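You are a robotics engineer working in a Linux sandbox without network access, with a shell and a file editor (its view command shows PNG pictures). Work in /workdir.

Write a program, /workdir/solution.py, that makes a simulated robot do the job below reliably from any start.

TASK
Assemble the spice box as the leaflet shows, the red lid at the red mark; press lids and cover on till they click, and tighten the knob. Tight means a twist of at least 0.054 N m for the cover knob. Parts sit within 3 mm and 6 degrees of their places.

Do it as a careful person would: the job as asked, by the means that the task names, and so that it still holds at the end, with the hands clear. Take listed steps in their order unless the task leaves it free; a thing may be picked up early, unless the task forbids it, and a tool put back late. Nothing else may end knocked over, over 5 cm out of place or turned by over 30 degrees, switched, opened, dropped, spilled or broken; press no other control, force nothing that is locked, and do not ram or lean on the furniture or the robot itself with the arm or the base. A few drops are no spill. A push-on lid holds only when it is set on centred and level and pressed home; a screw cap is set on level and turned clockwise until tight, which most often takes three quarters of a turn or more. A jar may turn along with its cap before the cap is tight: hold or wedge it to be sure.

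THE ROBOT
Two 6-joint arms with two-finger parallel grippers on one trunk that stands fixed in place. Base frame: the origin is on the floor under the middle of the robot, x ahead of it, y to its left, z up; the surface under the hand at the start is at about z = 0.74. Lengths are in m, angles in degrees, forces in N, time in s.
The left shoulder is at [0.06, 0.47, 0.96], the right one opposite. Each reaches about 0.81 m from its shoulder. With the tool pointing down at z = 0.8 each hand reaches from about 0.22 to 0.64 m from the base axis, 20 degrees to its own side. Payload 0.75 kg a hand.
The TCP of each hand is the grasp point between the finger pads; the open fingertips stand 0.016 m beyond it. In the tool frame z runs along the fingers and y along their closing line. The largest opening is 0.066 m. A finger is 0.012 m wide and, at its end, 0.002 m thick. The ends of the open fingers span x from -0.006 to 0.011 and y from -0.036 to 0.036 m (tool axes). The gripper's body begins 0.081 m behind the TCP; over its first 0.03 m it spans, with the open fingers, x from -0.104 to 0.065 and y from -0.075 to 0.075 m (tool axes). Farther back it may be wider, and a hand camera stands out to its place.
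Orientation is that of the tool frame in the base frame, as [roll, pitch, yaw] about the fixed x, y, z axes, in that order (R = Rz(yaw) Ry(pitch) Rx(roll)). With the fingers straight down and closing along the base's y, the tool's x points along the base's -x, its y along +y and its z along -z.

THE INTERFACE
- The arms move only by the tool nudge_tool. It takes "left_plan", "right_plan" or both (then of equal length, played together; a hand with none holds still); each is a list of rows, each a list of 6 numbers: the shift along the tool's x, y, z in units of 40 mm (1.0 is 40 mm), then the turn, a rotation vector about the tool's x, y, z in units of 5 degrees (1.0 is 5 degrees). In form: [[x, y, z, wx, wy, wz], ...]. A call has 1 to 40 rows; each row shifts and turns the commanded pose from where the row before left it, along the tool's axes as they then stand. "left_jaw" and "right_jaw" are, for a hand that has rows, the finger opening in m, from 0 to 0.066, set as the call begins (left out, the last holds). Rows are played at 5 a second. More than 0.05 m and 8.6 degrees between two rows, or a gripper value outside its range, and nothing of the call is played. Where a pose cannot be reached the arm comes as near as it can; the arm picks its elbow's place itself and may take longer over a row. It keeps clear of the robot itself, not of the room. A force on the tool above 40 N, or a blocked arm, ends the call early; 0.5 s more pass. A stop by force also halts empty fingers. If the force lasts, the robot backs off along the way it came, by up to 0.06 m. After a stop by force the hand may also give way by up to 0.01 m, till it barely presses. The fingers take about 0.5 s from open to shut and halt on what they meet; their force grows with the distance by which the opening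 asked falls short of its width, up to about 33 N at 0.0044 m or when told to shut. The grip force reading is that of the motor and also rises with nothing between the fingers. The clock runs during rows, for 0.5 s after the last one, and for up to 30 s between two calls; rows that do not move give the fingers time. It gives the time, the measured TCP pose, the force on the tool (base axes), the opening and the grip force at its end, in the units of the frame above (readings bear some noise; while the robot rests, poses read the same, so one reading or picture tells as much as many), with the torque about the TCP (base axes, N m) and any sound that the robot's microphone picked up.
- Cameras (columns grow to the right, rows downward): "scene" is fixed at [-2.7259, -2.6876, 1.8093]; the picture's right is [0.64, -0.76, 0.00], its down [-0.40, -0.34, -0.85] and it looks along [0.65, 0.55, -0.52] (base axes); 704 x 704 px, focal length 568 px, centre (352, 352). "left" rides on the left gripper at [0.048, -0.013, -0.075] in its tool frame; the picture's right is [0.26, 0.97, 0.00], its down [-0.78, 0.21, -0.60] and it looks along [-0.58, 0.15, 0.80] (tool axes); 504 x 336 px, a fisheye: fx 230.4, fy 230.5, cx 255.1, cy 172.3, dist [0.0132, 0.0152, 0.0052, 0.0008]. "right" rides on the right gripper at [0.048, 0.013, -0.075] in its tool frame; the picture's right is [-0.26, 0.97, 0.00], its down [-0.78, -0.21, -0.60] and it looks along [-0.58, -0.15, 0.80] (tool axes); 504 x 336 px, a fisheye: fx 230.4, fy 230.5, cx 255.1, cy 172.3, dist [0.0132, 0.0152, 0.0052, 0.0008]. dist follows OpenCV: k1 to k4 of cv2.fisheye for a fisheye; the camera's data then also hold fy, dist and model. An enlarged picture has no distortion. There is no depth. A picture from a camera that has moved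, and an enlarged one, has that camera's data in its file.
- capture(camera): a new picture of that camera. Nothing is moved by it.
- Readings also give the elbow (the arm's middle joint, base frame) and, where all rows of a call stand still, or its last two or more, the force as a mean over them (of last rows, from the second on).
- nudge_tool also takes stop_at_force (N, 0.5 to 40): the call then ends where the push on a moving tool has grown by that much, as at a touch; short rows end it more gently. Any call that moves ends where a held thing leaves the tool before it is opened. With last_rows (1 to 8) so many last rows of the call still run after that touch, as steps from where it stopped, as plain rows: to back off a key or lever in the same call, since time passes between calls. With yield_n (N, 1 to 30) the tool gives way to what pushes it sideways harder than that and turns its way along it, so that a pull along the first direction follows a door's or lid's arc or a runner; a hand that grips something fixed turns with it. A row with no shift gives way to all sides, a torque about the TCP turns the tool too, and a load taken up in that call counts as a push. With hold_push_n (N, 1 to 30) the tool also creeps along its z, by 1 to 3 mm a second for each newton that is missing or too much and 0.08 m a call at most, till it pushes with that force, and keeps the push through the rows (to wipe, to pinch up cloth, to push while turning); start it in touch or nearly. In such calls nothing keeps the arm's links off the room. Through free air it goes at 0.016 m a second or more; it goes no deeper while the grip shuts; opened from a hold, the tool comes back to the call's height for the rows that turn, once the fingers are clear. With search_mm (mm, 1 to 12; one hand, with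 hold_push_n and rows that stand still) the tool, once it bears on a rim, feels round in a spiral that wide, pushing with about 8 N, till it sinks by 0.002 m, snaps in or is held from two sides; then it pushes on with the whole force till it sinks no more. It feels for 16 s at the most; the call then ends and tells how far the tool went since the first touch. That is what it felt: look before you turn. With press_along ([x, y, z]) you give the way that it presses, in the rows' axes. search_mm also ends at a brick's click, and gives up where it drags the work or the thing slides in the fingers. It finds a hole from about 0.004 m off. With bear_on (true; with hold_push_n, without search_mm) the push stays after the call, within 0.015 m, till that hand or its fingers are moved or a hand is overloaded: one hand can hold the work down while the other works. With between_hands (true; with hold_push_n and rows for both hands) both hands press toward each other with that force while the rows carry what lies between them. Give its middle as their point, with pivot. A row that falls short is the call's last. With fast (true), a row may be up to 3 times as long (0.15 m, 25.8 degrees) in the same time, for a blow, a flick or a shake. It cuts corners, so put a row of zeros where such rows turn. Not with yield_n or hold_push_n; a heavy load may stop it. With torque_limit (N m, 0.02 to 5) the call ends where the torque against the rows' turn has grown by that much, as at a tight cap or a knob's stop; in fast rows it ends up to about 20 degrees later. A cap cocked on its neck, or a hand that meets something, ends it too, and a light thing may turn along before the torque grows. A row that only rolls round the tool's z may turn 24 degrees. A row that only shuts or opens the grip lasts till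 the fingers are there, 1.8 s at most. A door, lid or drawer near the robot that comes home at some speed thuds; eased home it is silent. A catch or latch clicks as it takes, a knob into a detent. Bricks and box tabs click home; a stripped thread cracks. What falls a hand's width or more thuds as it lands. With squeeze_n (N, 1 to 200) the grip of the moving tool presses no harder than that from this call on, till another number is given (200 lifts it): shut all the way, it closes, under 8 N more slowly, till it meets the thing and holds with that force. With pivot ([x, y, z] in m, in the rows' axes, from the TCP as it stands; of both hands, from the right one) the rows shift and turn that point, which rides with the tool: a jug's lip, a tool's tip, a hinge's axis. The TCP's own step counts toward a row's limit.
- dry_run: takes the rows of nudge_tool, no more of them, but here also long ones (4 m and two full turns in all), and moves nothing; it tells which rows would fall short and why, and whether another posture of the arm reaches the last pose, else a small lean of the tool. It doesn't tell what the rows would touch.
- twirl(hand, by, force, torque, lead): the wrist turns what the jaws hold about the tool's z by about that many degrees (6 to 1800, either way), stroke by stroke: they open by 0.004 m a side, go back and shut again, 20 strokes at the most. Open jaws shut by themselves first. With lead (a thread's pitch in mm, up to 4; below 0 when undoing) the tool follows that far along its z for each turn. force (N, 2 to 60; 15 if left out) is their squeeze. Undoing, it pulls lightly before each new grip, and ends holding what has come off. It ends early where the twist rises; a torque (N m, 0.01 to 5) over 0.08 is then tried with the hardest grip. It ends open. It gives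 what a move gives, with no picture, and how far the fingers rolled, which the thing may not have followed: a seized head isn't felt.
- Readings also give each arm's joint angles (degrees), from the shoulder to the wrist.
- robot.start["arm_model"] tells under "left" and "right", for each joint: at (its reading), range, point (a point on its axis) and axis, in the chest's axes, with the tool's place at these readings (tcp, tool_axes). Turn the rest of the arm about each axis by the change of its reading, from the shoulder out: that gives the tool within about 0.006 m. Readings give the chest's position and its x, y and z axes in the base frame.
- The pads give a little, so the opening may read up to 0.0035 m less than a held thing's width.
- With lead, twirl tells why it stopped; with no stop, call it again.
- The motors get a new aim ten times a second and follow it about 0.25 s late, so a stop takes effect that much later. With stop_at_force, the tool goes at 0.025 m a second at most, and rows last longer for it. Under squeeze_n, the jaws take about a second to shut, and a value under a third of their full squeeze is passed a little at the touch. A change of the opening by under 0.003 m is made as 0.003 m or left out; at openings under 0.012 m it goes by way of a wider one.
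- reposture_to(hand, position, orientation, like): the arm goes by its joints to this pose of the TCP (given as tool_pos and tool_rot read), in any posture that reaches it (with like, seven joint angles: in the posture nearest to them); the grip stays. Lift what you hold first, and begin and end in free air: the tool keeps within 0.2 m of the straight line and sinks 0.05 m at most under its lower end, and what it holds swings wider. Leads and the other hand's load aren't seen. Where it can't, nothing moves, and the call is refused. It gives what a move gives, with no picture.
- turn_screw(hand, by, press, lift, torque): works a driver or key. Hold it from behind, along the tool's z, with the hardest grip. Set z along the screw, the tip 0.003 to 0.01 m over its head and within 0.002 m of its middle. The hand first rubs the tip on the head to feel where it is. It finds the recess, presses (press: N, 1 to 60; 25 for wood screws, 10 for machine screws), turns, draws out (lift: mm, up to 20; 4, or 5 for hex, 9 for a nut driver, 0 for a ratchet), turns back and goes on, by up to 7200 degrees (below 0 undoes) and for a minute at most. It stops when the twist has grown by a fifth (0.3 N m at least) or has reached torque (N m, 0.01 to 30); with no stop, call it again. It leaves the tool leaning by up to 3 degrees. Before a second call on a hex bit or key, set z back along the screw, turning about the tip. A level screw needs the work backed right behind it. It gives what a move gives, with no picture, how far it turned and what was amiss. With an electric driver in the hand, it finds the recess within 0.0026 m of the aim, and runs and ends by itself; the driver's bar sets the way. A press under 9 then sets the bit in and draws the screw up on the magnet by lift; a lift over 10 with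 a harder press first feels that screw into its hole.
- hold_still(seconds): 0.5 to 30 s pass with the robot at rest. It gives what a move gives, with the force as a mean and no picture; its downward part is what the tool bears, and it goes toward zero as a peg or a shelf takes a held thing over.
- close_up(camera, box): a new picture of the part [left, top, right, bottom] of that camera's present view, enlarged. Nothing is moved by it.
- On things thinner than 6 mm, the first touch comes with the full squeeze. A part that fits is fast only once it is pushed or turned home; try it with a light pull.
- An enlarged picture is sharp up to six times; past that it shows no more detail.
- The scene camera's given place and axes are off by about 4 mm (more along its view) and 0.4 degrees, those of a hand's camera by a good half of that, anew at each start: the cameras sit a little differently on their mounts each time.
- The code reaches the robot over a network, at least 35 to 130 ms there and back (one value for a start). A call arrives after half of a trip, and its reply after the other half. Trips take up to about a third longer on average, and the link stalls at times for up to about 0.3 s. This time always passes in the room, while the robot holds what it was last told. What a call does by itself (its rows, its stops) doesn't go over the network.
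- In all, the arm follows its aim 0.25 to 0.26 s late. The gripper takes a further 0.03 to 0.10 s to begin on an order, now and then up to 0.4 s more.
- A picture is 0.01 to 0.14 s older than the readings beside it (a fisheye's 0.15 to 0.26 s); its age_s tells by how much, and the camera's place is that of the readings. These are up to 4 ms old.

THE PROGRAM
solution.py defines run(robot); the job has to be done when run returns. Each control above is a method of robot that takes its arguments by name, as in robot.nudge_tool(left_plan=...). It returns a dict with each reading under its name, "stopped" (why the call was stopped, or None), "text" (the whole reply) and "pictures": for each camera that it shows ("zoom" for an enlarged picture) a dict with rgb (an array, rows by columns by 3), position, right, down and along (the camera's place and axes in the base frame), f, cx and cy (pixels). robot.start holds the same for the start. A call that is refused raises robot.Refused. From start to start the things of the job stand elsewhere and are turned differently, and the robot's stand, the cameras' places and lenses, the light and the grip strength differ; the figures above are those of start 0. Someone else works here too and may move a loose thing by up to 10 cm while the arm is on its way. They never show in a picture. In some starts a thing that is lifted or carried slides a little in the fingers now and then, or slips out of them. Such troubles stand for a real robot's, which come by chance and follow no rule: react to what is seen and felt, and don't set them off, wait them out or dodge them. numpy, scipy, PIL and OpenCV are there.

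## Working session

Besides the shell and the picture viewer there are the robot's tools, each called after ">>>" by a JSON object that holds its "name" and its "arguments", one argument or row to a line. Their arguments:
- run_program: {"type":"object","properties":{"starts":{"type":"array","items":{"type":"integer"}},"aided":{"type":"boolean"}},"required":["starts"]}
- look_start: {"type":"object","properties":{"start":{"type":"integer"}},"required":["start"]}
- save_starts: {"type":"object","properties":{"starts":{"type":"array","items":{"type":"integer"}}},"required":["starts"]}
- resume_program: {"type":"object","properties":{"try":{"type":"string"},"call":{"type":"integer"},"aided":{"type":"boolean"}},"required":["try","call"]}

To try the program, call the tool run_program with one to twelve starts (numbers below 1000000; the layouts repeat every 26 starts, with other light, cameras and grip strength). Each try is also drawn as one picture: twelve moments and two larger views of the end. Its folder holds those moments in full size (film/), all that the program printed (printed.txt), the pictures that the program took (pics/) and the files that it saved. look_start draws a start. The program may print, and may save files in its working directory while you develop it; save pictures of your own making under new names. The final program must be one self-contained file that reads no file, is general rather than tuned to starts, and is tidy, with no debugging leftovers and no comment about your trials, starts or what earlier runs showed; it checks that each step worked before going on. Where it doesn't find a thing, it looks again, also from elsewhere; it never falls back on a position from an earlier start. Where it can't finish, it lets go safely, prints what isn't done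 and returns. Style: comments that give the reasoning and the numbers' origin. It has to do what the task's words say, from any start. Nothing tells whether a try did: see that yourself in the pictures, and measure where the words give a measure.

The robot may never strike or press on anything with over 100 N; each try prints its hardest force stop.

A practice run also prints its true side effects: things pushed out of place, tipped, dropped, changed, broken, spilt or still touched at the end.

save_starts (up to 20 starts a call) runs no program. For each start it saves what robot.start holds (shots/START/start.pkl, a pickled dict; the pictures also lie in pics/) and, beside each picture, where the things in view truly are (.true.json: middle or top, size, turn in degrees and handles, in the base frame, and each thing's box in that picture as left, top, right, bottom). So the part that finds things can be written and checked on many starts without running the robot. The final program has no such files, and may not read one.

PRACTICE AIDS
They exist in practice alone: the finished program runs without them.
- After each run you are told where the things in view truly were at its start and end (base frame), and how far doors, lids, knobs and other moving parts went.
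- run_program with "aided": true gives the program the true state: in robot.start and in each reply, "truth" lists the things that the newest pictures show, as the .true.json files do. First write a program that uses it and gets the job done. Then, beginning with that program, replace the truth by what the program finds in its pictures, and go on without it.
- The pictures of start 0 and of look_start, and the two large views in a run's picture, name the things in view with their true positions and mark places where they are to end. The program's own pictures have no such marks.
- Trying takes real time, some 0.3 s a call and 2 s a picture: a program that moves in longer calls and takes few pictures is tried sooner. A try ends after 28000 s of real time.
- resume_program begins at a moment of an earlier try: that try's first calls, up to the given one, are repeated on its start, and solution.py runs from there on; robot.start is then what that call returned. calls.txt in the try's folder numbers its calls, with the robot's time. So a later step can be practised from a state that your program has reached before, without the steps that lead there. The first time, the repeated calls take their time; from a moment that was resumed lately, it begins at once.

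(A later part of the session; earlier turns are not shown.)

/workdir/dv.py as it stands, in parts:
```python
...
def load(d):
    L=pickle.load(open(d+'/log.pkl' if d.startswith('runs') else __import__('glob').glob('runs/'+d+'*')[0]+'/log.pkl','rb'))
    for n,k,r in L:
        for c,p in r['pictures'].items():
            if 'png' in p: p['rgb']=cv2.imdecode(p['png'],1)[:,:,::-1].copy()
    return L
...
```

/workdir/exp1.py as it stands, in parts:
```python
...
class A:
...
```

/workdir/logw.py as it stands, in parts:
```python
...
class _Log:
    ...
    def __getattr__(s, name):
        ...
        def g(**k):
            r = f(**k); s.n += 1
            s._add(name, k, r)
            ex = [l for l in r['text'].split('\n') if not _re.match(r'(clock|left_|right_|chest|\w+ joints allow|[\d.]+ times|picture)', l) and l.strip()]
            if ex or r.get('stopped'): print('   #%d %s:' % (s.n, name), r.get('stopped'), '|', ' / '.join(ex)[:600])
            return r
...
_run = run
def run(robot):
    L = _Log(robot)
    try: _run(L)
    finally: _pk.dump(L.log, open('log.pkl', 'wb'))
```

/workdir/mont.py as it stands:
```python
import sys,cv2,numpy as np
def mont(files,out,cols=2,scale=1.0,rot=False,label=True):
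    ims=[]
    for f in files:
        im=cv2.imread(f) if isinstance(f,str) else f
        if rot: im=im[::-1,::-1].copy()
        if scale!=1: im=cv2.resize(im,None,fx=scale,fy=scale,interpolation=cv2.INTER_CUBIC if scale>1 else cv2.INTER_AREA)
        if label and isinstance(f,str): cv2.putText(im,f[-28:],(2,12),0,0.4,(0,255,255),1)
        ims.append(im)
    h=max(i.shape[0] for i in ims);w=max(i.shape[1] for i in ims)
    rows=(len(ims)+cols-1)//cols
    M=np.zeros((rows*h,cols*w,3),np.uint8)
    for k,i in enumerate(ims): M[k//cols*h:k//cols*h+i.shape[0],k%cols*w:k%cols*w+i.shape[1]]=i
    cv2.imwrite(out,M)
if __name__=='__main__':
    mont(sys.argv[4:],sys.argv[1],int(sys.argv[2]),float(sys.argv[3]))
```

View /workdir/v/a.png

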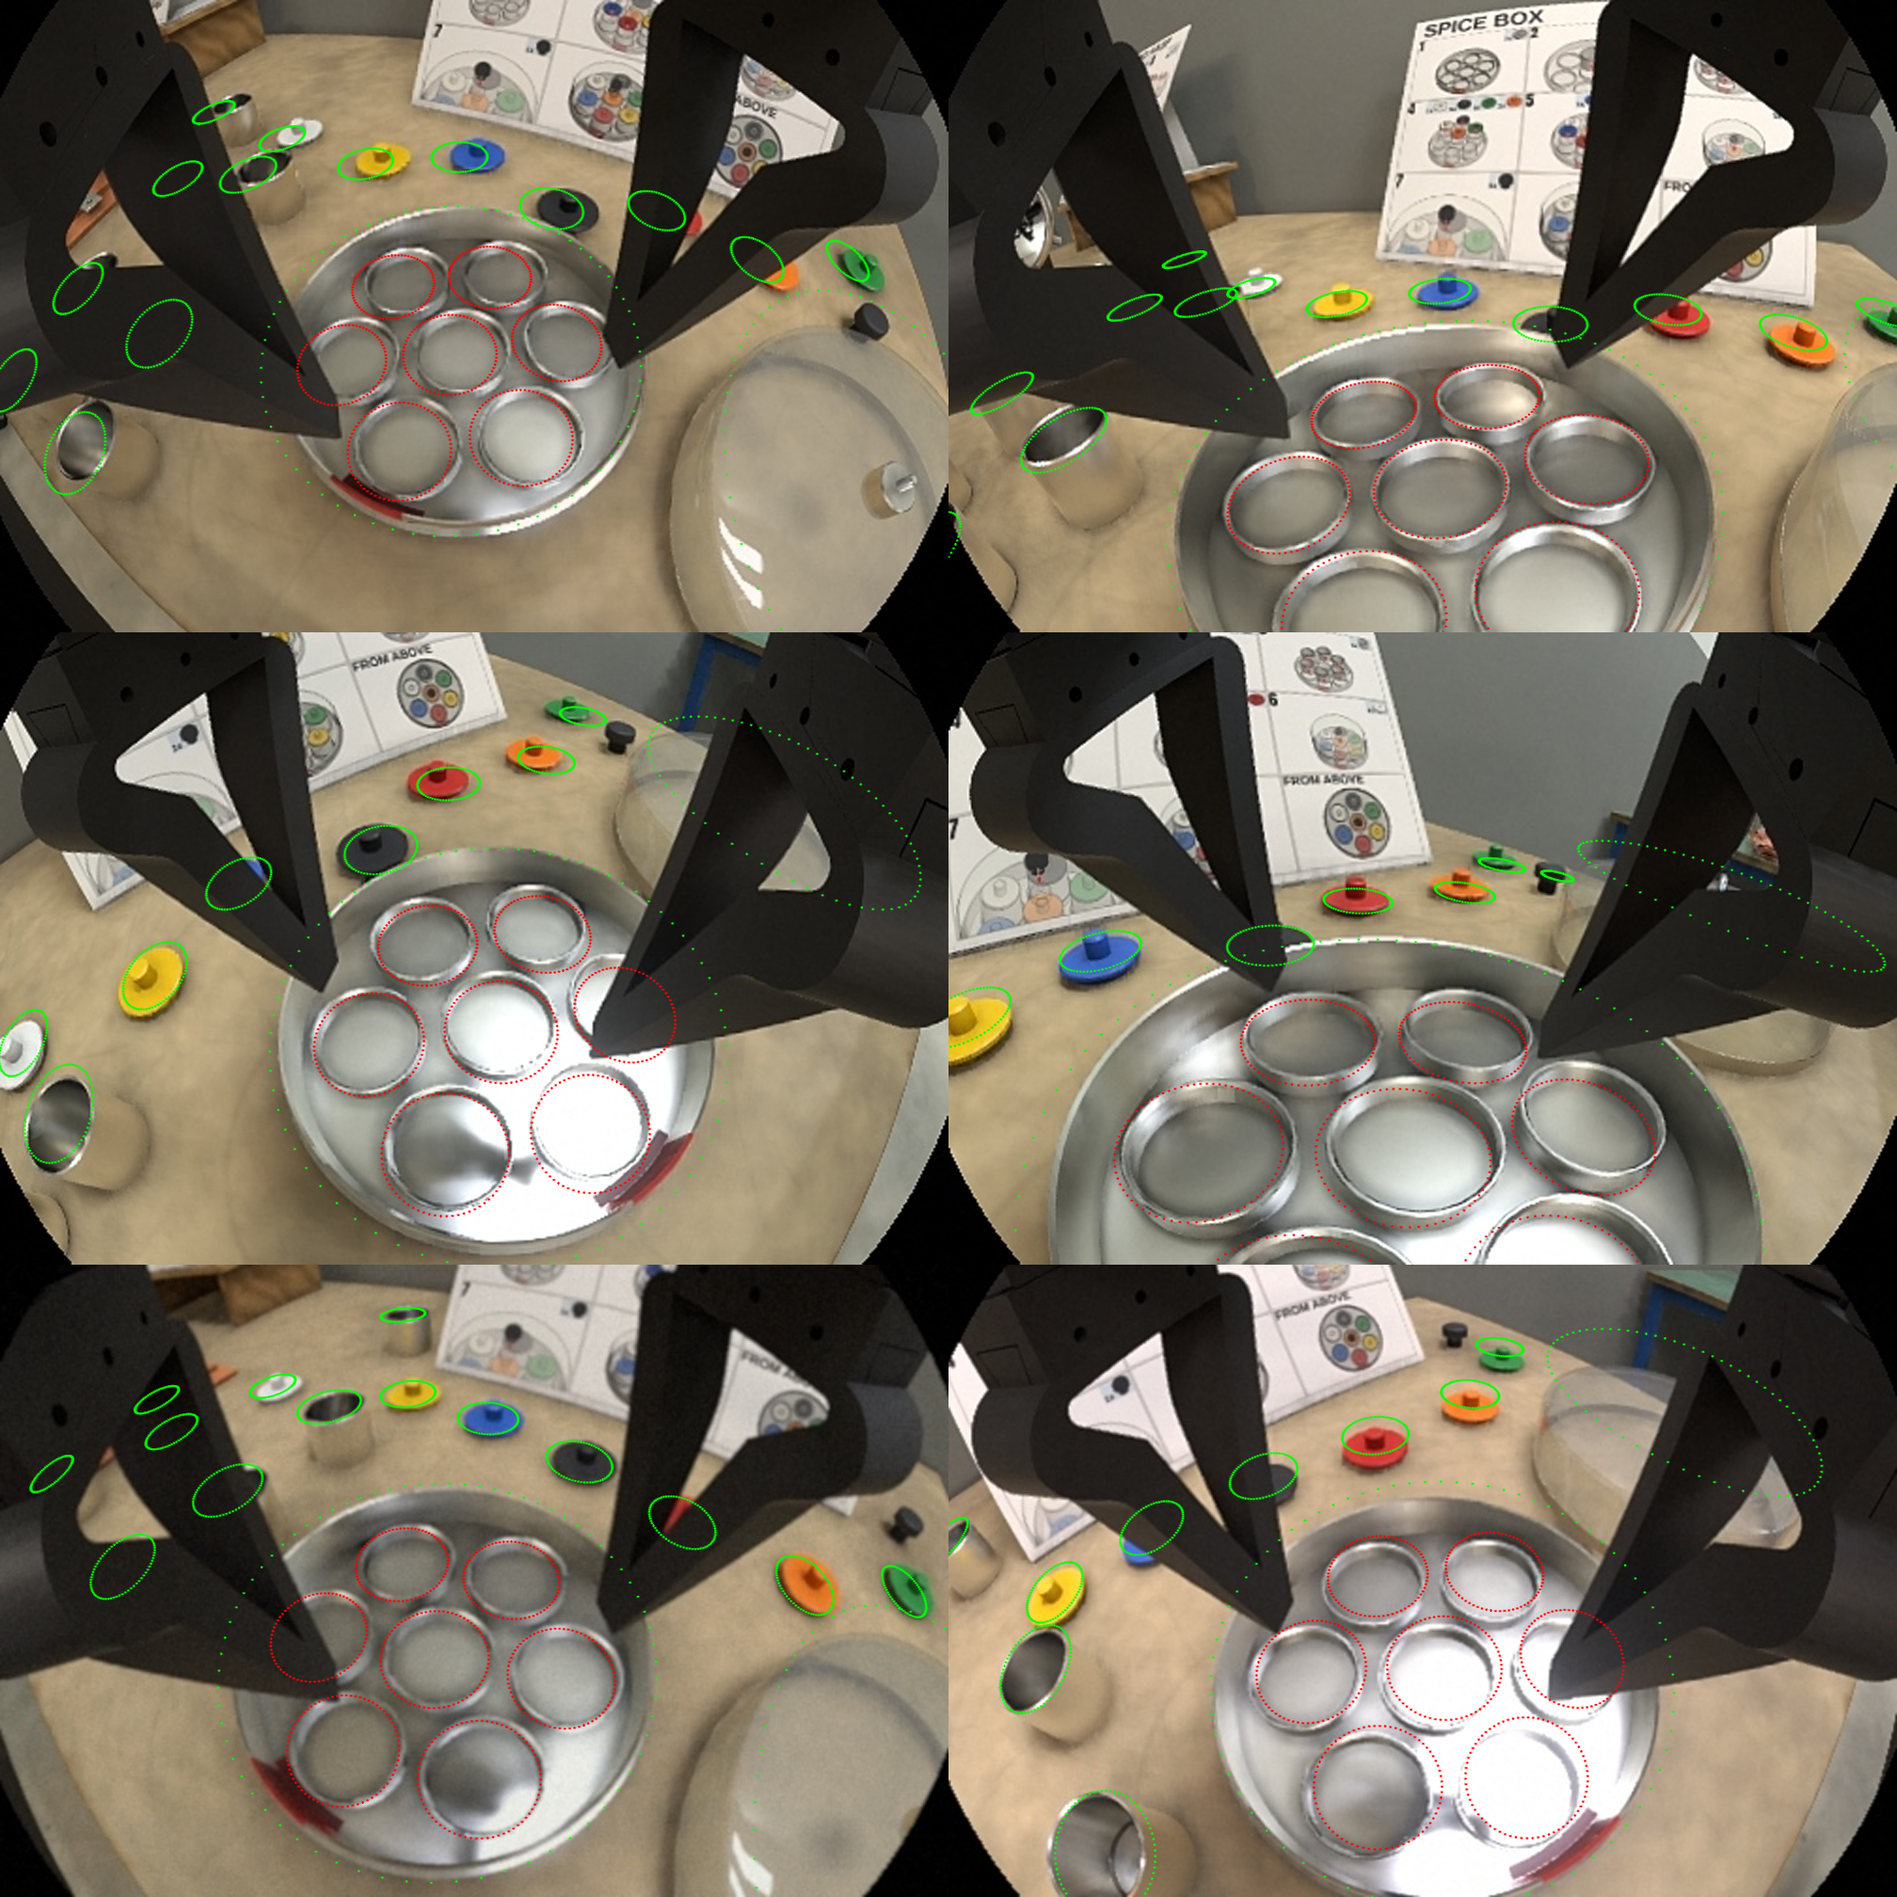

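```bash
cd /workdir; cat > kin.py <<'E'
from dv import *
J6=[0,1,3,4,5,6]
class Kin:
    def __init__(s,start,h):
        m=start['arm_model'][h];s.h=h
        s.q0=np.radians(m['at'])[J6];s.pt=np.array(m['point'])[J6]+start['chest position'];s.ax=np.array(m['axis'])[J6]
        s.ax/=np.linalg.norm(s.ax,axis=1)[:,None]
        s.tcp=np.array(m['tcp'])+start['chest position'];s.R0=Rot.from_matrix(np.array(m['tool_axes']).T).as_matrix()
    def fk(s,q):
        R=np.eye(3);t=np.zeros(3);A=[];P=[]
        for i in range(6):
            A.append(R@s.ax[i]);P.append(R@s.pt[i]+t)
            Ri=Rot.from_rotvec(s.ax[i]*(q[i]-s.q0[i])).as_matrix()
            t=t+R@(s.pt[i]-Ri@s.pt[i]);R=R@Ri
        p=R@s.tcp+t;A=np.array(A);P=np.array(P)
        return p,R@s.R0,np.vstack([np.cross(A,p-P).T,A.T])
    def ik(s,p,R,q):
        q=q.copy()
        for i in range(30):
            pp,RR,J=s.fk(q);e=np.r_[p-pp,Rot.from_matrix(R@RR.T).as_rotvec()]
            if abs(e).max()<1e-6:break
            d=np.linalg.solve(J,e);q+=d/max(1,abs(d).max()/.3)
        return q
def pose(r,h):
    return np.array(r[h+'_tool_pos']), Rot.from_euler('xyz',r[h+'_tool_rot'],degrees=True).as_matrix()
def qs(r,h): return np.radians(r[h+'_joint angles'])[J6]
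def play(p,R,rows):
    for w in rows:
        p=p+R@np.array(w[:3])*.04;R=R@Rot.from_rotvec(np.array(w[3:])*5,degrees=True).as_matrix()
    return p,R
E
cat > t2.py <<'E'
from kin import *
L=load('005_start7');h='left';K=Kin(L[0][2],h)
p,R=pose(L[0][2],h);qp=qs(L[0][2],h)
for n,k,r in L[1:]:
    if h+'_plan' in k:
        p,R=play(p,R,k[h+'_plan']);q=qs(r,h);qc=K.ik(p,R,q)
        pm,Rm=pose(r,h);pf,Rf,J=K.fk(q)
        tau=J.T@np.r_[r[h+'_mean force'],r[h+'_wrist_torque']]
        print('dq',np.round(np.degrees(q-qp),1),'lag',np.round(np.degrees(qc-q),2),'tau',np.round(tau,2),'fk',np.round((pf-pm)*1000,1))
        qp=q
E
python3 t2.py
```

```text
dq [ 33.4  50.1 -67.7  -0.4  16.9 -20.7] lag [ 0.08 -1.05  1.86  0.4  -1.26 -0.24] tau [-0.09  0.83  1.51 -0.01  1.58  0.05] fk [-0.2 -0.2 -0.3]
dq [ -0.1 -13.7  35.   -0.1 -20.5   0. ] lag [ 0.18 -1.6   0.8   0.5  -0.46 -0.24] tau [-0.23 -0.33 -1.9   0.01 -1.54  0.06] fk [ 0.5  0.2 -0.2]
dq [ 0.   1.4  6.7  0.  -9.7  0. ] lag [ 0.18  0.14  0.22  0.5  -0.01 -0.24] tau [ 0.07 -0.93 -0.6   0.12 -0.05  0.08] fk [ 0.5 -0.1 -0.1]
dq [ 0.   7.5 -5.2  0.  -1.4  0. ] lag [ 0.18  0.04 -0.46  0.5  -0.13 -0.24] tau [-0.02  0.63  1.85  0.08  1.37  0.08] fk [ 0.3 -0.2 -0.2]
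dq [  0.   -7.6   9.7  -0.1 -16.1   0. ] lag [ 0.18 -1.71  0.66  0.6  -0.51 -0.24] tau [-0.26  0.14 -1.62 -0.03 -1.27  0.05] fk [-0.1  0.1 -0.6]
dq [ 0.   3.1 -5.2 -0.2 -8.4  0.1] lag [ 0.18 -0.32 -0.03  0.79 -0.7  -0.34] tau [-0.17  0.32  1.59 -0.01  1.16  0.04] fk [ 0.1  0.4 -0.9]
dq [ -4.6   2.1   2.9   0.3 -11.   -0.2] lag [ 0.21  0.03  0.22  0.49 -0.31 -0.13] tau [-0.14 -0.86 -0.78 -0.03 -0.27  0.02] fk [ 0.4  0.5 -0.7]
dq [ 9.3  0.4  0.2 -0.5 -0.1  0.3] lag [ 0.05 -0.36  0.02  0.99 -0.21 -0.43] tau [ 0.03  0.25  1.57  0.02  1.   -0.01] fk [0.8 0.1 0.1]
dq [-4.3 -9.6 20.  -0.6 -9.6  0.4] lag [-0.22 -1.63  0.81  1.59 -0.53 -0.83] tau [ 0.02  0.37 -1.24 -0.04 -0.74 -0.03] fk [-0.3  0.2 -0.6]
dq [  0.2   3.3 -23.9   0.8  49.6  29.1] lag [-0.42 -0.32  0.04  0.82 -0.08  0.05] tau [ 0.17  0.64  1.81 -0.01  1.24 -0.09] fk [-0.2 -0.4 -0.6]
dq [ -0.2   0.    0.    0.    0.  -59.4] lag [-0.22 -0.33  0.05  0.78 -0.09 -0.53] tau [-0.05 -0.04  0.63  0.06  0.55  0.05] fk [-0.1  0.3 -0.5]
dq [  0.    0.   -0.1   0.1   0.2 -30.2] lag [-0.22 -0.34  0.17  0.66 -0.31 -0.32] tau [0.08 0.48 1.48 0.03 1.05 0.06] fk [-0.2 -0.1 -0.1]
dq [ 0.   1.3  1.1  0.  -2.8 59.2] lag [-0.22 -0.36  0.72  0.7  -0.41  0.46] tau [ 0.18 -0.43 -0.2   0.03  0.04 -0.05] fk [-0.  -0.5 -0.3]Traceback (most recent call last):
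  File "/workdir/t2.py", line 8, in <module>
    tau=J.T@np.r_[r[h+'_mean force'],r[h+'_wrist_torque']]
                  ~^^^^^^^^^^^^^^^^^
KeyError: 'left_mean force'
```

```bash
cd /workdir; python3 - <<'E'
s=open('logw.py').read()
s=s.replace("""    try: _run(L)
    finally: _pk.dump(L.log, open('log.pkl', 'wb'))""","""    import sys, traceback
    out = sys.stdout; sys.stdout = open('out.txt', 'w')
    try: _run(L)
    except Exception: traceback.print_exc(file=sys.stdout); print(traceback.format_exc()[-500:], file=out)
    finally:
        sys.stdout.close(); sys.stdout = out
        _pk.dump(L.log, open('log.pkl', 'wb'))
        print(open('out.txt').read()[-200:])""").replace("if ex or r.get('stopped')","ex = [l for l in ex if l != 'taken']\n            if ex or r.get('stopped')")
open('logw.py','w').write(s)
E
cat > base1.py <<'E'
import numpy as np, cv2
from scipy.spatial.transform import Rotation as Rot
np.set_printoptions(suppress=True,linewidth=150,precision=4)
DOWN=np.diag([-1.,1,-1])
SH={'left':np.array([.06,.47,.96]),'right':np.array([.06,-.47,.96])}
def RR(yaw=0,pitch=0,roll=0):
    return Rot.from_euler('xyz',[roll,pitch,yaw],degrees=True).as_matrix()@DOWN
def ori(h,p,tilt,dyaw=0):
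    d=np.array(p)-SH[h]
    return RR(np.degrees(np.arctan2(d[1],d[0]))+dyaw,-tilt)
def proj(p,X):
    X=np.asarray(X,float)
    r=np.hypot(X[...,0],X[...,1])+1e-12;t=np.arctan2(r,X[...,2]);k=p['dist'];t2=t*t
    d=t*(1+t2*(k[0]+t2*(k[1]+t2*(k[2]+t2*k[3]))))/r
    return np.stack([p['cx']+p['f']*d*X[...,0],p['cy']+p['fy']*d*X[...,1]],-1)
E
sed -n 2,100p kin.py >> base1.py
cat > e.py <<'E'
def run(robot):
    T={t['name']:t for t in robot.start['truth']}
    tin=np.array(T['spice tin']['centre'])
    def rp(h,p,R):
        r=robot.reposture_to(hand=h,position=[float(x) for x in p],orientation=[float(x) for x in Rot.from_matrix(R).as_euler('xyz',degrees=True)])
        pm,Rm=pose(r,h);print('rp',h,p,(pm-p)*1000,r[h+'_joint angles'],r['clock']);return r
    def zoom(h,X,w):
        p=robot.capture(camera=h)['pictures'][h]
        u=proj(p,np.array([p['right'],p['down'],p['along']])@(np.array(X)-p['position']))
        u=np.clip(u,w/2,[504-w/2,336-w/2])
        robot.close_up(camera=h,box=[int(u[0]-w/2),int(u[1]-w/2),int(u[0]+w/2),int(u[1]+w/2)])
    for h in ('right','left'):
        K=Kin(robot.start,h)
        rp(h,SH[h]+[.3,0,0],RR())
    for h in ('right','left'):
        K=Kin(robot.start,h)
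        for z,tilt in ((.83,25),):
            p=tin.copy();p[2]=z;R=ori(h,p,tilt)
            rp(h,p+[0,0,.1],R)
            r=rp(h,p,R)
            q0=K.ik(p,R,qs(r,h))
            last=0
            for a in list(np.arange(0,2.6,.4))+list(np.arange(2,-2.6,-.4))+list(np.arange(-2,2.6,.4))+[2.4,2.4,-2,2,-2,2,0]:
                q=q0+np.radians(a)*np.array([1,-1,1,1,1,1]);pn,Rn,J=K.fk(q)
                row=[*(R.T@(pn-p)/.04),*(Rot.from_matrix(R.T@Rn).as_rotvec(degrees=True)/5)]
                n=2 if abs(a-last)>1 else 1
                rows=[]
                for i in range(n):
                    q=q0+np.radians(last+(a-last)*(i+1)/n)*np.array([1,-1,1,1,1,1]);pn,Rn,J=K.fk(q)
                    rows.append([float(x) for x in [*(R.T@(pn-p)/.04),*(Rot.from_matrix(R.T@Rn).as_rotvec(degrees=True)/5)]]);p,R=pn,Rn
                last=a
                r=robot.nudge_tool(**{h+'_plan':rows})
                print(h,'%.1f'%a,np.round(np.degrees(q-qs(r,h)),2),r[h+'_force'],r[h+'_wrist_torque'])
            for i in range(2):
                r=robot.hold_still(seconds=4);print('hold',np.round(np.degrees(q-qs(r,h)),2))
        u=tin-SH[h];u[2]=0;u/=np.linalg.norm(u)
        p=tin-u*.1;p[2]=.81;rp(h,p,ori(h,p,30));zoom(h,[*(tin-u*.085)[:2],.755],180)
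        p=tin-u*.03;p[2]=.81;rp(h,p,ori(h,p,0));zoom(h,[*(tin)[:2],.75],150)
        if h=='right':
            things=[(T['clear cover']['centre'][:2]+[.805],.05,80),(T['orange cup lid']['centre'],.035,130),(T['cover knob']['centre'],.04,90)]
        else:
            c=min([t['centre'] for t in robot.start['truth'] if t['name']=='spice cup'],key=lambda c:c[0])
            things=[(c,.06,170),(T['white cup lid']['centre'],.06,120)]
        for X,dz,w in things:
            for tilt in (10,40):
                p=np.array(X)+[0,0,dz]
                try:
                    rp(h,p+[0,0,.07],ori(h,p,tilt));rp(h,p,ori(h,p,tilt));zoom(h,X,w)
                    rp(h,p+[0,0,.07],ori(h,p,tilt))
                except robot.Refused as e: print(e)
        rp(h,SH[h]+[.3,0,0],RR())
E
cat base1.py e.py logw.py > solution.py
```

```text
(no output)
```

>>> {"name": "run_program", "arguments": {
  "starts": [27,8],
  "aided": true
}}

```text
start 27: the program ran to its end; ended at 52 s after 50 calls; force stops 0; side effects: none; picture: runs/006_start27/film.png
truly, at the start (base frame, m): spice tin middle [0.391, 0.001, 0.756], turned -88.0 degrees; spice cup middle [0.353, 0.209, 0.762], turned 95.0 degrees; spice cup middle [0.371, 0.295, 0.762], turned -122.0 degrees; spice cup middle [0.509, 0.354, 0.762], turned -157.0 degrees; spice cup middle [0.276, 0.264, 0.762], turned -107.0 degrees; spice cup middle [0.423, 0.383, 0.762], turned -57.0 degrees; spice cup middle [0.613, 0.34, 0.762], turned 67.0 degrees; spice cup middle [0.478, 0.162, 0.762], turned 47.0 degrees; red cup lid middle [0.55, -0.071, 0.751], turned 81.0 degrees; yellow cup lid middle [0.573, 0.185, 0.751], turned -83.0 degrees; green cup lid middle [0.597, -0.32, 0.751], turned 26.0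 degrees; black cup lid middle [0.557, 0.012, 0.751], turned -12.0 degrees; white cup lid middle [0.504, 0.26, 0.751], turned -9.0 degrees; blue cup lid middle [0.574, 0.097, 0.751], turned -71.0 degrees; orange cup lid middle [0.575, -0.148, 0.751], turned -95.0 degrees; clear cover middle [0.405, -0.245, 0.777], turned -91.0 degrees
truly, at the end (base frame, m): spice tin middle [0.391, 0.001, 0.756], turned -88.0 degrees; spice cup middle [0.353, 0.209, 0.762], turned 95.0 degrees; spice cup middle [0.371, 0.295, 0.762], turned -122.0 degrees; spice cup middle [0.509, 0.354, 0.762], turned -157.0 degrees; spice cup middle [0.276, 0.264, 0.762], turned -107.0 degrees; spice cup middle [0.423, 0.383, 0.762], turned -57.0 degrees; spice cup middle [0.613, 0.34, 0.762], turned 67.0 degrees; spice cup middle [0.478, 0.162, 0.762], turned 47.0 degrees; red cup lid middle [0.55, -0.071, 0.751], turned 81.0 degrees; yellow cup lid middle [0.573, 0.185, 0.751], turned -83.0 degrees; black cup lid middle [0.557, 0.012, 0.751], turned -12.0 degrees; white cup lid middle [0.504, 0.26, 0.751], turned -9.0 degrees; blue cup lid middle [0.574, 0.097, 0.751], turned -71.0 degrees; orange cup lid middle [0.575, -0.148, 0.751], turned -95.0 degrees; clear cover middle [0.405, -0.245, 0.777], turned -91.0 degrees; cover knob middle [0.603, -0.219, 0.753], turned 67.0 degrees
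Traceback (most recent call last):
  File "solution.py", line 126, in run
    try: _run(L)
         ~~~~^^^
  File "solution.py", line 84, in run
    things=[(T['clear cover']['centre'][:2]+[.805],.05,80),(T['orange cup lid']['centre'],.035,130),(T['cover knob']['centre'],.04,90)]
                                                                                                     ~^^^^^^^^^^^^^^
KeyError: 'cover knob'

d']['centre'],.035,130),(T['cover knob']['centre'],.04,90)]
                                                                                                     ~^^^^^^^^^^^^^^
KeyError: 'cover knob'

start 8: the program ran to its end; ended at 48 s after 48 calls; force stops 0; side effects: none; picture: runs/006_start8/film.png
truly, at the start (base frame, m): spice tin middle [0.421, 0.063, 0.756], turned -92.0 degrees; spice cup middle [0.435, 0.225, 0.762], turned 36.0 degrees; spice cup middle [0.347, 0.294, 0.762], turned -84.0 degrees; spice cup middle [0.364, 0.376, 0.762], turned 106.0 degrees; spice cup middle [0.582, 0.386, 0.762], turned -77.0 degrees; spice cup middle [0.498, 0.307, 0.762], turned -84.0 degrees; spice cup middle [0.513, 0.231, 0.762], turned 94.0 degrees; spice cup middle [0.47, 0.428, 0.762], turned 88.0 degrees; red cup lid middle [0.602, -0.033, 0.751], turned -92.0 degrees; yellow cup lid middle [0.586, 0.232, 0.751], turned 7.0 degrees; green cup lid middle [0.603, -0.202, 0.751], turned -4.0 degrees; black cup lid middle [0.601, 0.064, 0.751], turned 165.0 degrees; white cup lid middle [0.716, 0.287, 0.751], turned -93.0 degrees; orange cup lid middle [0.612, -0.115, 0.751], turned -64.0 degrees; clear cover middle [0.408, -0.196, 0.777], turned -80.0 degrees; cover knob middle [0.581, -0.273, 0.753], turned -138.0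 degrees
truly, at the end (base frame, m): spice tin middle [0.413, 0.056, 0.756], turned -91.0 degrees; spice cup middle [0.435, 0.225, 0.762], turned 36.0 degrees; spice cup middle [0.347, 0.294, 0.762], turned -84.0 degrees; spice cup middle [0.364, 0.376, 0.762], turned 106.0 degrees; spice cup middle [0.582, 0.386, 0.762], turned -77.0 degrees; spice cup middle [0.498, 0.307, 0.762], turned -84.0 degrees; spice cup middle [0.513, 0.231, 0.762], turned 94.0 degrees; spice cup middle [0.47, 0.428, 0.762], turned 88.0 degrees; red cup lid middle [0.602, -0.033, 0.751], turned -92.0 degrees; yellow cup lid middle [0.586, 0.232, 0.751], turned 7.0 degrees; green cup lid middle [0.603, -0.202, 0.751], turned -4.0 degrees; black cup lid middle [0.601, 0.064, 0.751], turned 165.0 degrees; white cup lid middle [0.716, 0.287, 0.751], turned -93.0 degrees; blue cup lid middle [0.599, 0.149, 0.751], turned -95.0 degrees; orange cup lid middle [0.612, -0.115, 0.751], turned -64.0 degrees; clear cover middle [0.408, -0.196, 0.777], turned -80.0 degrees
~^^^^^^^^^^^^^^^^
  File "solution.py", line 49, in rp
    r=robot.reposture_to(hand=h,position=[float(x) for x in p],orientation=[float(x) for x in Rot.from_matrix(R).as_euler('xyz',degrees=True)])
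  File "solution.py", line 114, in g
    r = f(**k); s.n += 1
    return self._answer()
           ~~~~~~~~~~~~^^
Refused: it found no way there; nothing moved

 67, in call
    return self._answer()
           ~~~~~~~~~~~~^^
Refused: it found no way there; nothing moved
```

```bash
cd /workdir; head -52 runs/006_start27/out.txt | cut -c1-130; grep -E "^rp|#" runs/006_start8/out.txt | cut -c1-200; python3 -c "
from dv import *
L=load('006_start8')
last=None
for i,(n,k,r) in enumerate(L):
    c=[t['centre'] for t in r['truth'] if t['name']=='spice tin']
    if c!=last: print(i,n,c,r['right_tool_pos'],r['right_force'])
    last=c
"
```

```text
rp right [ 0.36 -0.47  0.96] [-0.9  2.3 -6.2] [0.5, -6.5, 0.0, 118.2, 0.0, 69.7, 0.4] 2.2
rp left [0.36 0.47 0.96] [-0.6 -1.3 -5.5] [0.2, -6.5, 0.0, 118.1, 0.0, 69.7, 0.2] 3.8
rp right [0.391 0.001 0.93 ] [ -3.8  -5.3 -12.6] [54.9, 30.5, 0.0, 76.3, 0.1, 50.1, -0.3] 5.6
rp right [0.391 0.001 0.83 ] [-2.2 -1.9 -5.5] [54.9, 38.3, 0.0, 82.0, 0.2, 35.7, -0.4] 6.7
right 0.0 [ 0.01 -0.57 -0.08 -0.21 -0.41  0.37] [0.8, 1.7, 1.8] [-0.06, 0.03, -0.01]
right 0.4 [ 0.41 -0.97 -0.28 -0.11  0.09  0.37] [2.1, 1.5, 0.4] [-0.11, -0.02, 0.07]
right 0.8 [ 0.41 -1.37 -0.08 -0.01  0.09  0.57] [3.0, 2.4, 0.0] [-0.02, -0.06, 0.09]
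right 1.2 [ 0.31 -1.67 -0.18  0.09  0.09  0.37] [2.9, 3.4, -1.4] [-0.02, 0.0, 0.03]
right 1.6 [ 0.31 -2.07 -0.08 -0.01 -0.01  0.67] [3.8, 5.1, -1.3] [0.02, -0.07, 0.05]
right 2.0 [ 0.41 -2.07  0.02 -0.21 -0.01  0.47] [4.6, 4.8, -1.6] [0.04, -0.09, 0.07]
right 2.4 [ 0.31 -1.97 -0.28  0.29  0.19  0.07] [3.2, 4.9, -2.0] [0.02, -0.01, 0.03]
right 2.0 [-0.09 -1.57 -0.68 -0.21 -0.31 -0.23] [-1.6, -2.1, -1.0] [0.05, -0.05, -0.03]
right 1.6 [-0.19 -1.17 -0.98 -0.21 -0.01  0.07] [-2.3, -1.9, -0.4] [0.06, 0.05, 0.01]
right 1.2 [-0.29 -0.77 -0.98 -0.01 -0.31 -0.13] [-2.6, -2.6, 1.6] [-0.03, 0.09, -0.05]
right 0.8 [-0.19 -0.57 -1.08 -0.21 -0.21 -0.03] [-3.4, -4.4, 0.4] [0.0, 0.09, -0.05]
right 0.4 [-0.39 -0.57 -0.98  0.19 -0.31 -0.33] [-3.2, -4.1, 0.5] [-0.07, 0.06, 0.0]
right 0.0 [-0.19 -0.57 -0.88 -0.41 -0.51  0.07] [-2.4, -3.5, 0.9] [-0.04, 0.04, -0.04]
right -0.4 [-0.29 -0.57 -0.78 -0.01 -0.41 -0.23] [-2.2, -3.4, 1.5] [-0.02, 0.06, -0.05]
right -0.8 [-0.29 -0.57 -0.88 -0.31 -0.51 -0.13] [-2.4, -4.5, 0.7] [-0.07, 0.11, -0.08]
right -1.2 [-0.29 -0.67 -0.78 -0.01 -0.61 -0.23] [-3.3, -3.9, 0.9] [-0.03, 0.06, -0.05]
right -1.6 [-0.29 -0.67 -0.68 -0.41 -0.51 -0.13] [-4.3, -5.0, 0.9] [0.04, 0.07, -0.08]
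right -2.0 [-0.29 -0.67 -0.78  0.09 -0.61 -0.53] [-3.4, -4.4, 1.5] [-0.06, 0.08, 0.0]
right -2.4 [-0.29 -0.47 -1.08 -0.21 -0.01 -0.53] [-3.5, -4.1, 0.8] [-0.01, 0.06, -0.04]
right -2.0 [ 0.11 -0.97 -0.48 -0.01 -0.31 -0.03] [-0.4, -1.7, -0.1] [0.05, -0.07, -0.02]
right -1.6 [ 0.41 -1.37 -0.08 -0.31 -0.11  0.37] [1.6, 2.2, -0.7] [-0.02, -0.08, 0.02]
right -1.2 [ 0.31 -1.67  0.02  0.09 -0.31 -0.03] [2.6, 2.0, -1.4] [0.06, -0.01, 0.05]
right -0.8 [ 0.11 -1.97 -0.18  0.59 -0.01 -0.33] [4.2, 5.2, -2.3] [-0.02, 0.04, 0.02]
right -0.4 [ 0.51 -1.97 -0.28 -0.21  0.19  0.07] [3.1, 4.4, -2.8] [0.02, -0.06, 0.01]
right -0.0 [ 0.31 -1.97 -0.08  0.09 -0.01  0.47] [3.5, 5.1, -2.4] [0.01, -0.11, 0.06]
right 0.4 [ 0.41 -2.07 -0.08 -0.11 -0.01  0.27] [4.0, 5.3, -2.1] [0.04, -0.1, 0.08]
right 0.8 [ 0.21 -2.07 -0.08  0.39 -0.01 -0.03] [4.3, 4.3, -2.5] [0.02, 0.01, 0.04]
right 1.2 [ 0.51 -1.97 -0.08 -0.11  0.19  0.37] [3.5, 4.6, -2.2] [0.0, -0.07, 0.02]
right 1.6 [ 0.31 -2.07 -0.08 -0.01 -0.31  0.17] [3.1, 3.8, -2.5] [0.02, -0.04, -0.01]
right 2.0 [ 0.31 -1.87 -0.28  0.09  0.09  0.17] [4.2, 4.4, -1.5] [-0.01, -0.03, 0.03]
right 2.4 [ 0.51 -1.97 -0.18 -0.31  0.09  0.47] [3.5, 4.9, -2.0] [-0.01, -0.02, 0.02]
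right 2.4 [ 0.41 -1.97 -0.28 -0.31  0.09  0.47] [1.9, 4.2, -1.9] [0.01, -0.04, 0.01]
right 2.4 [ 0.41 -1.87 -0.28 -0.31  0.09  0.47] [2.0, 4.6, -1.4] [0.02, -0.07, 0.02]
right -2.0 [-0.09 -0.57 -0.98 -0.01 -0.51 -0.53] [-3.4, -4.5, 0.5] [-0.02, 0.06, -0.08]
right 2.0 [ 0.21 -1.97 -0.18 -0.11  0.19  0.67] [2.5, 3.5, -2.1] [0.02, -0.09, 0.05]
right -2.0 [ 0.01 -0.57 -0.98 -0.11 -0.41 -0.23] [-2.9, -4.2, 1.4] [-0.06, 0.08, -0.08]
right 2.0 [ 0.21 -1.97 -0.18 -0.01  0.39  0.57] [3.1, 4.4, -2.7] [0.04, -0.11, 0.06]
right 0.0 [-0.19 -0.57 -0.98 -0.31 -0.51 -0.13] [-2.0, -4.0, 0.1] [0.0, 0.08, -0.03]
hold [-0.19 -0.67 -0.68 -0.31 -0.51  0.07]
hold [-0.09 -0.67 -0.58 -0.31 -0.51  0.07]
rp right [ 0.3335 -0.0808  0.81  ] [ -3.1023  -3.883  -14.    ] [55.0, 26.1, 0.0, 114.2, -0.8, 11.8, 0.9] 49.8
rp right [ 0.3738 -0.0235  0.81  ] [ -4.7507  -4.7549 -10.4   ] [55.0, 49.1, 0.0, 63.0, 0.0, 69.3, 0.1] 52.0
Traceback (most recent call last):
  File "solution.py", line 126, in run
    try: _run(L)
         ~~~~^^^
  File "solution.py", line 84, in run
    things=[(T['clear cover']['centre'][:2]+[.805],.05,80),(T['orange cup lid']['centre'],.035,130),(T['cover knob']['centre'],.04
rp right [ 0.36 -0.47  0.96] [-0.1  1.  -5.6] [0.3, -6.4, 0.0, 118.1, -0.2, 69.7, 0.1] 2.1
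rp left [0.36 0.47 0.96] [-0.8 -1.7 -6.2] [0.4, -6.6, 0.0, 118.3, -0.2, 69.4, 0.5] 3.5
rp right [0.421 0.063 0.93 ] [ -2.7  -3.9 -14.7] [55.8, 47.6, 0.0, 46.1, 0.2, 63.3, -0.1] 5.6
rp right [0.421 0.063 0.83 ] [-2.1 -1.7 -7.1] [55.9, 52.5, 0.0, 54.8, 0.2, 48.9, -0.1] 6.7
rp right [ 0.3649 -0.0198  0.81  ] [ -0.7221  -2.2035 -13.6   ] [55.8, 35.2, 0.0, 96.5, 0.2, 19.7, -0.2] 48.1
0 start [[0.421, 0.063, 0.756]] [0.2827, -0.0552, 1.0722] [-0.1, 0.7, -0.8]
45 reposture_to [[0.413, 0.056, 0.756]] [0.3642, -0.022, 0.7964] [2.2, 5.3, -0.2]
```

```bash
cd /workdir; python3 - <<'E'
s=open('e.py').read()
a=s.index("        for z,tilt in ((.83,25),):");b=s.index("        u=tin-SH[h]")
s=s[:a]+s[b:]
s=s.replace("p=tin-u*.1;p[2]=.81;","p=tin-u*.1;p[2]=.92;rp(h,p,ori(h,p,30));p[2]=.83;").replace("p=tin-u*.03;p[2]=.81;","p=tin-u*.03;p[2]=.83;").replace("[.805],.05,80)","[.805],.06,80)").replace(",.035,130)",",.05,130)").replace(",.04,90)",",.05,90)").replace("(c,.06,170)","(c,.07,170)")
open('e.py','w').write(s)
E
cat base1.py e.py logw.py > solution.py
```

```text
(no output)
```

>>> {"name": "run_program", "arguments": {
  "starts": [1],
  "aided": true
}}

```text
start 1: the program ran to its end; ended at 59 s after 68 calls; force stops 0; side effects: none; picture: runs/007_start1/film.png
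truly, at the start (base frame, m): spice tin middle [0.391, 0.001, 0.756], turned -88.0 degrees; spice cup middle [0.353, 0.209, 0.762], turned 95.0 degrees; spice cup middle [0.371, 0.295, 0.762], turned -122.0 degrees; spice cup middle [0.509, 0.354, 0.762], turned -157.0 degrees; spice cup middle [0.276, 0.264, 0.762], turned -107.0 degrees; spice cup middle [0.423, 0.383, 0.762], turned -57.0 degrees; spice cup middle [0.613, 0.34, 0.762], turned 67.0 degrees; spice cup middle [0.478, 0.162, 0.762], turned 47.0 degrees; red cup lid middle [0.55, -0.071, 0.751], turned 81.0 degrees; black cup lid middle [0.557, 0.012, 0.751], turned -12.0 degrees; white cup lid middle [0.504, 0.26, 0.751], turned -9.0 degrees; blue cup lid middle [0.574, 0.097, 0.751], turned -71.0 degrees; orange cup lid middle [0.575, -0.148, 0.751], turned -95.0 degrees; clear cover middle [0.405, -0.245, 0.777], turned -91.0 degrees; cover knob middle [0.603, -0.219, 0.753], turned 67.0 degrees; drum handle middle [0.395, 0.52, 0.778], turned -90.0 degrees
truly, at the end (base frame, m): spice tin middle [0.391, 0.001, 0.756], turned -88.0 degrees; spice cup middle [0.371, 0.295, 0.762], turned -122.0 degrees; spice cup middle [0.509, 0.354, 0.762], turned -157.0 degrees; spice cup middle [0.613, 0.34, 0.762], turned 67.0 degrees; spice cup middle [0.478, 0.162, 0.762], turned 47.0 degrees; red cup lid middle [0.55, -0.071, 0.751], turned 81.0 degrees; yellow cup lid middle [0.573, 0.185, 0.751], turned -83.0 degrees; green cup lid middle [0.597, -0.32, 0.751], turned 26.0 degrees; black cup lid middle [0.557, 0.012, 0.751], turned -12.0 degrees; white cup lid middle [0.504, 0.26, 0.751], turned -9.0 degrees; blue cup lid middle [0.574, 0.097, 0.751], turned -71.0 degrees; orange cup lid middle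 [0.575, -0.148, 0.751], turned -95.0 degrees; clear cover middle [0.405, -0.245, 0.777], turned -91.0 degrees; cover knob middle [0.603, -0.219, 0.753], turned 67.0 degrees; drum handle middle [0.395, 0.52, 0.778], turned -90.0 degrees; short rubber pad middle [0.455, 0.52, 0.757], turned -90.0 degrees
-2.8, -0.8] 55.4
rp left [0.504 0.26  0.881] [ -7.5   1.9 -19. ] [25.5, 17.3, 0.0, 116.7, -0.5, 8.5, 0.5] 56.6
rp left [0.36 0.47 0.96] [-0.5 -1.1 -7. ] [0.3, -6.4, 0.0, 118.3, -0.1, 69.4, -0.2] 58.6
```

```bash
cd /workdir; python3 -c "
from mont import mont
import glob
f=sorted(glob.glob('runs/007_start1/pics/*_zoom.png'))
mont(f,'v/a.png',4,1,True)
"; grep -v ^rp runs/007_start1/out.txt
```

```text
(no output)
```

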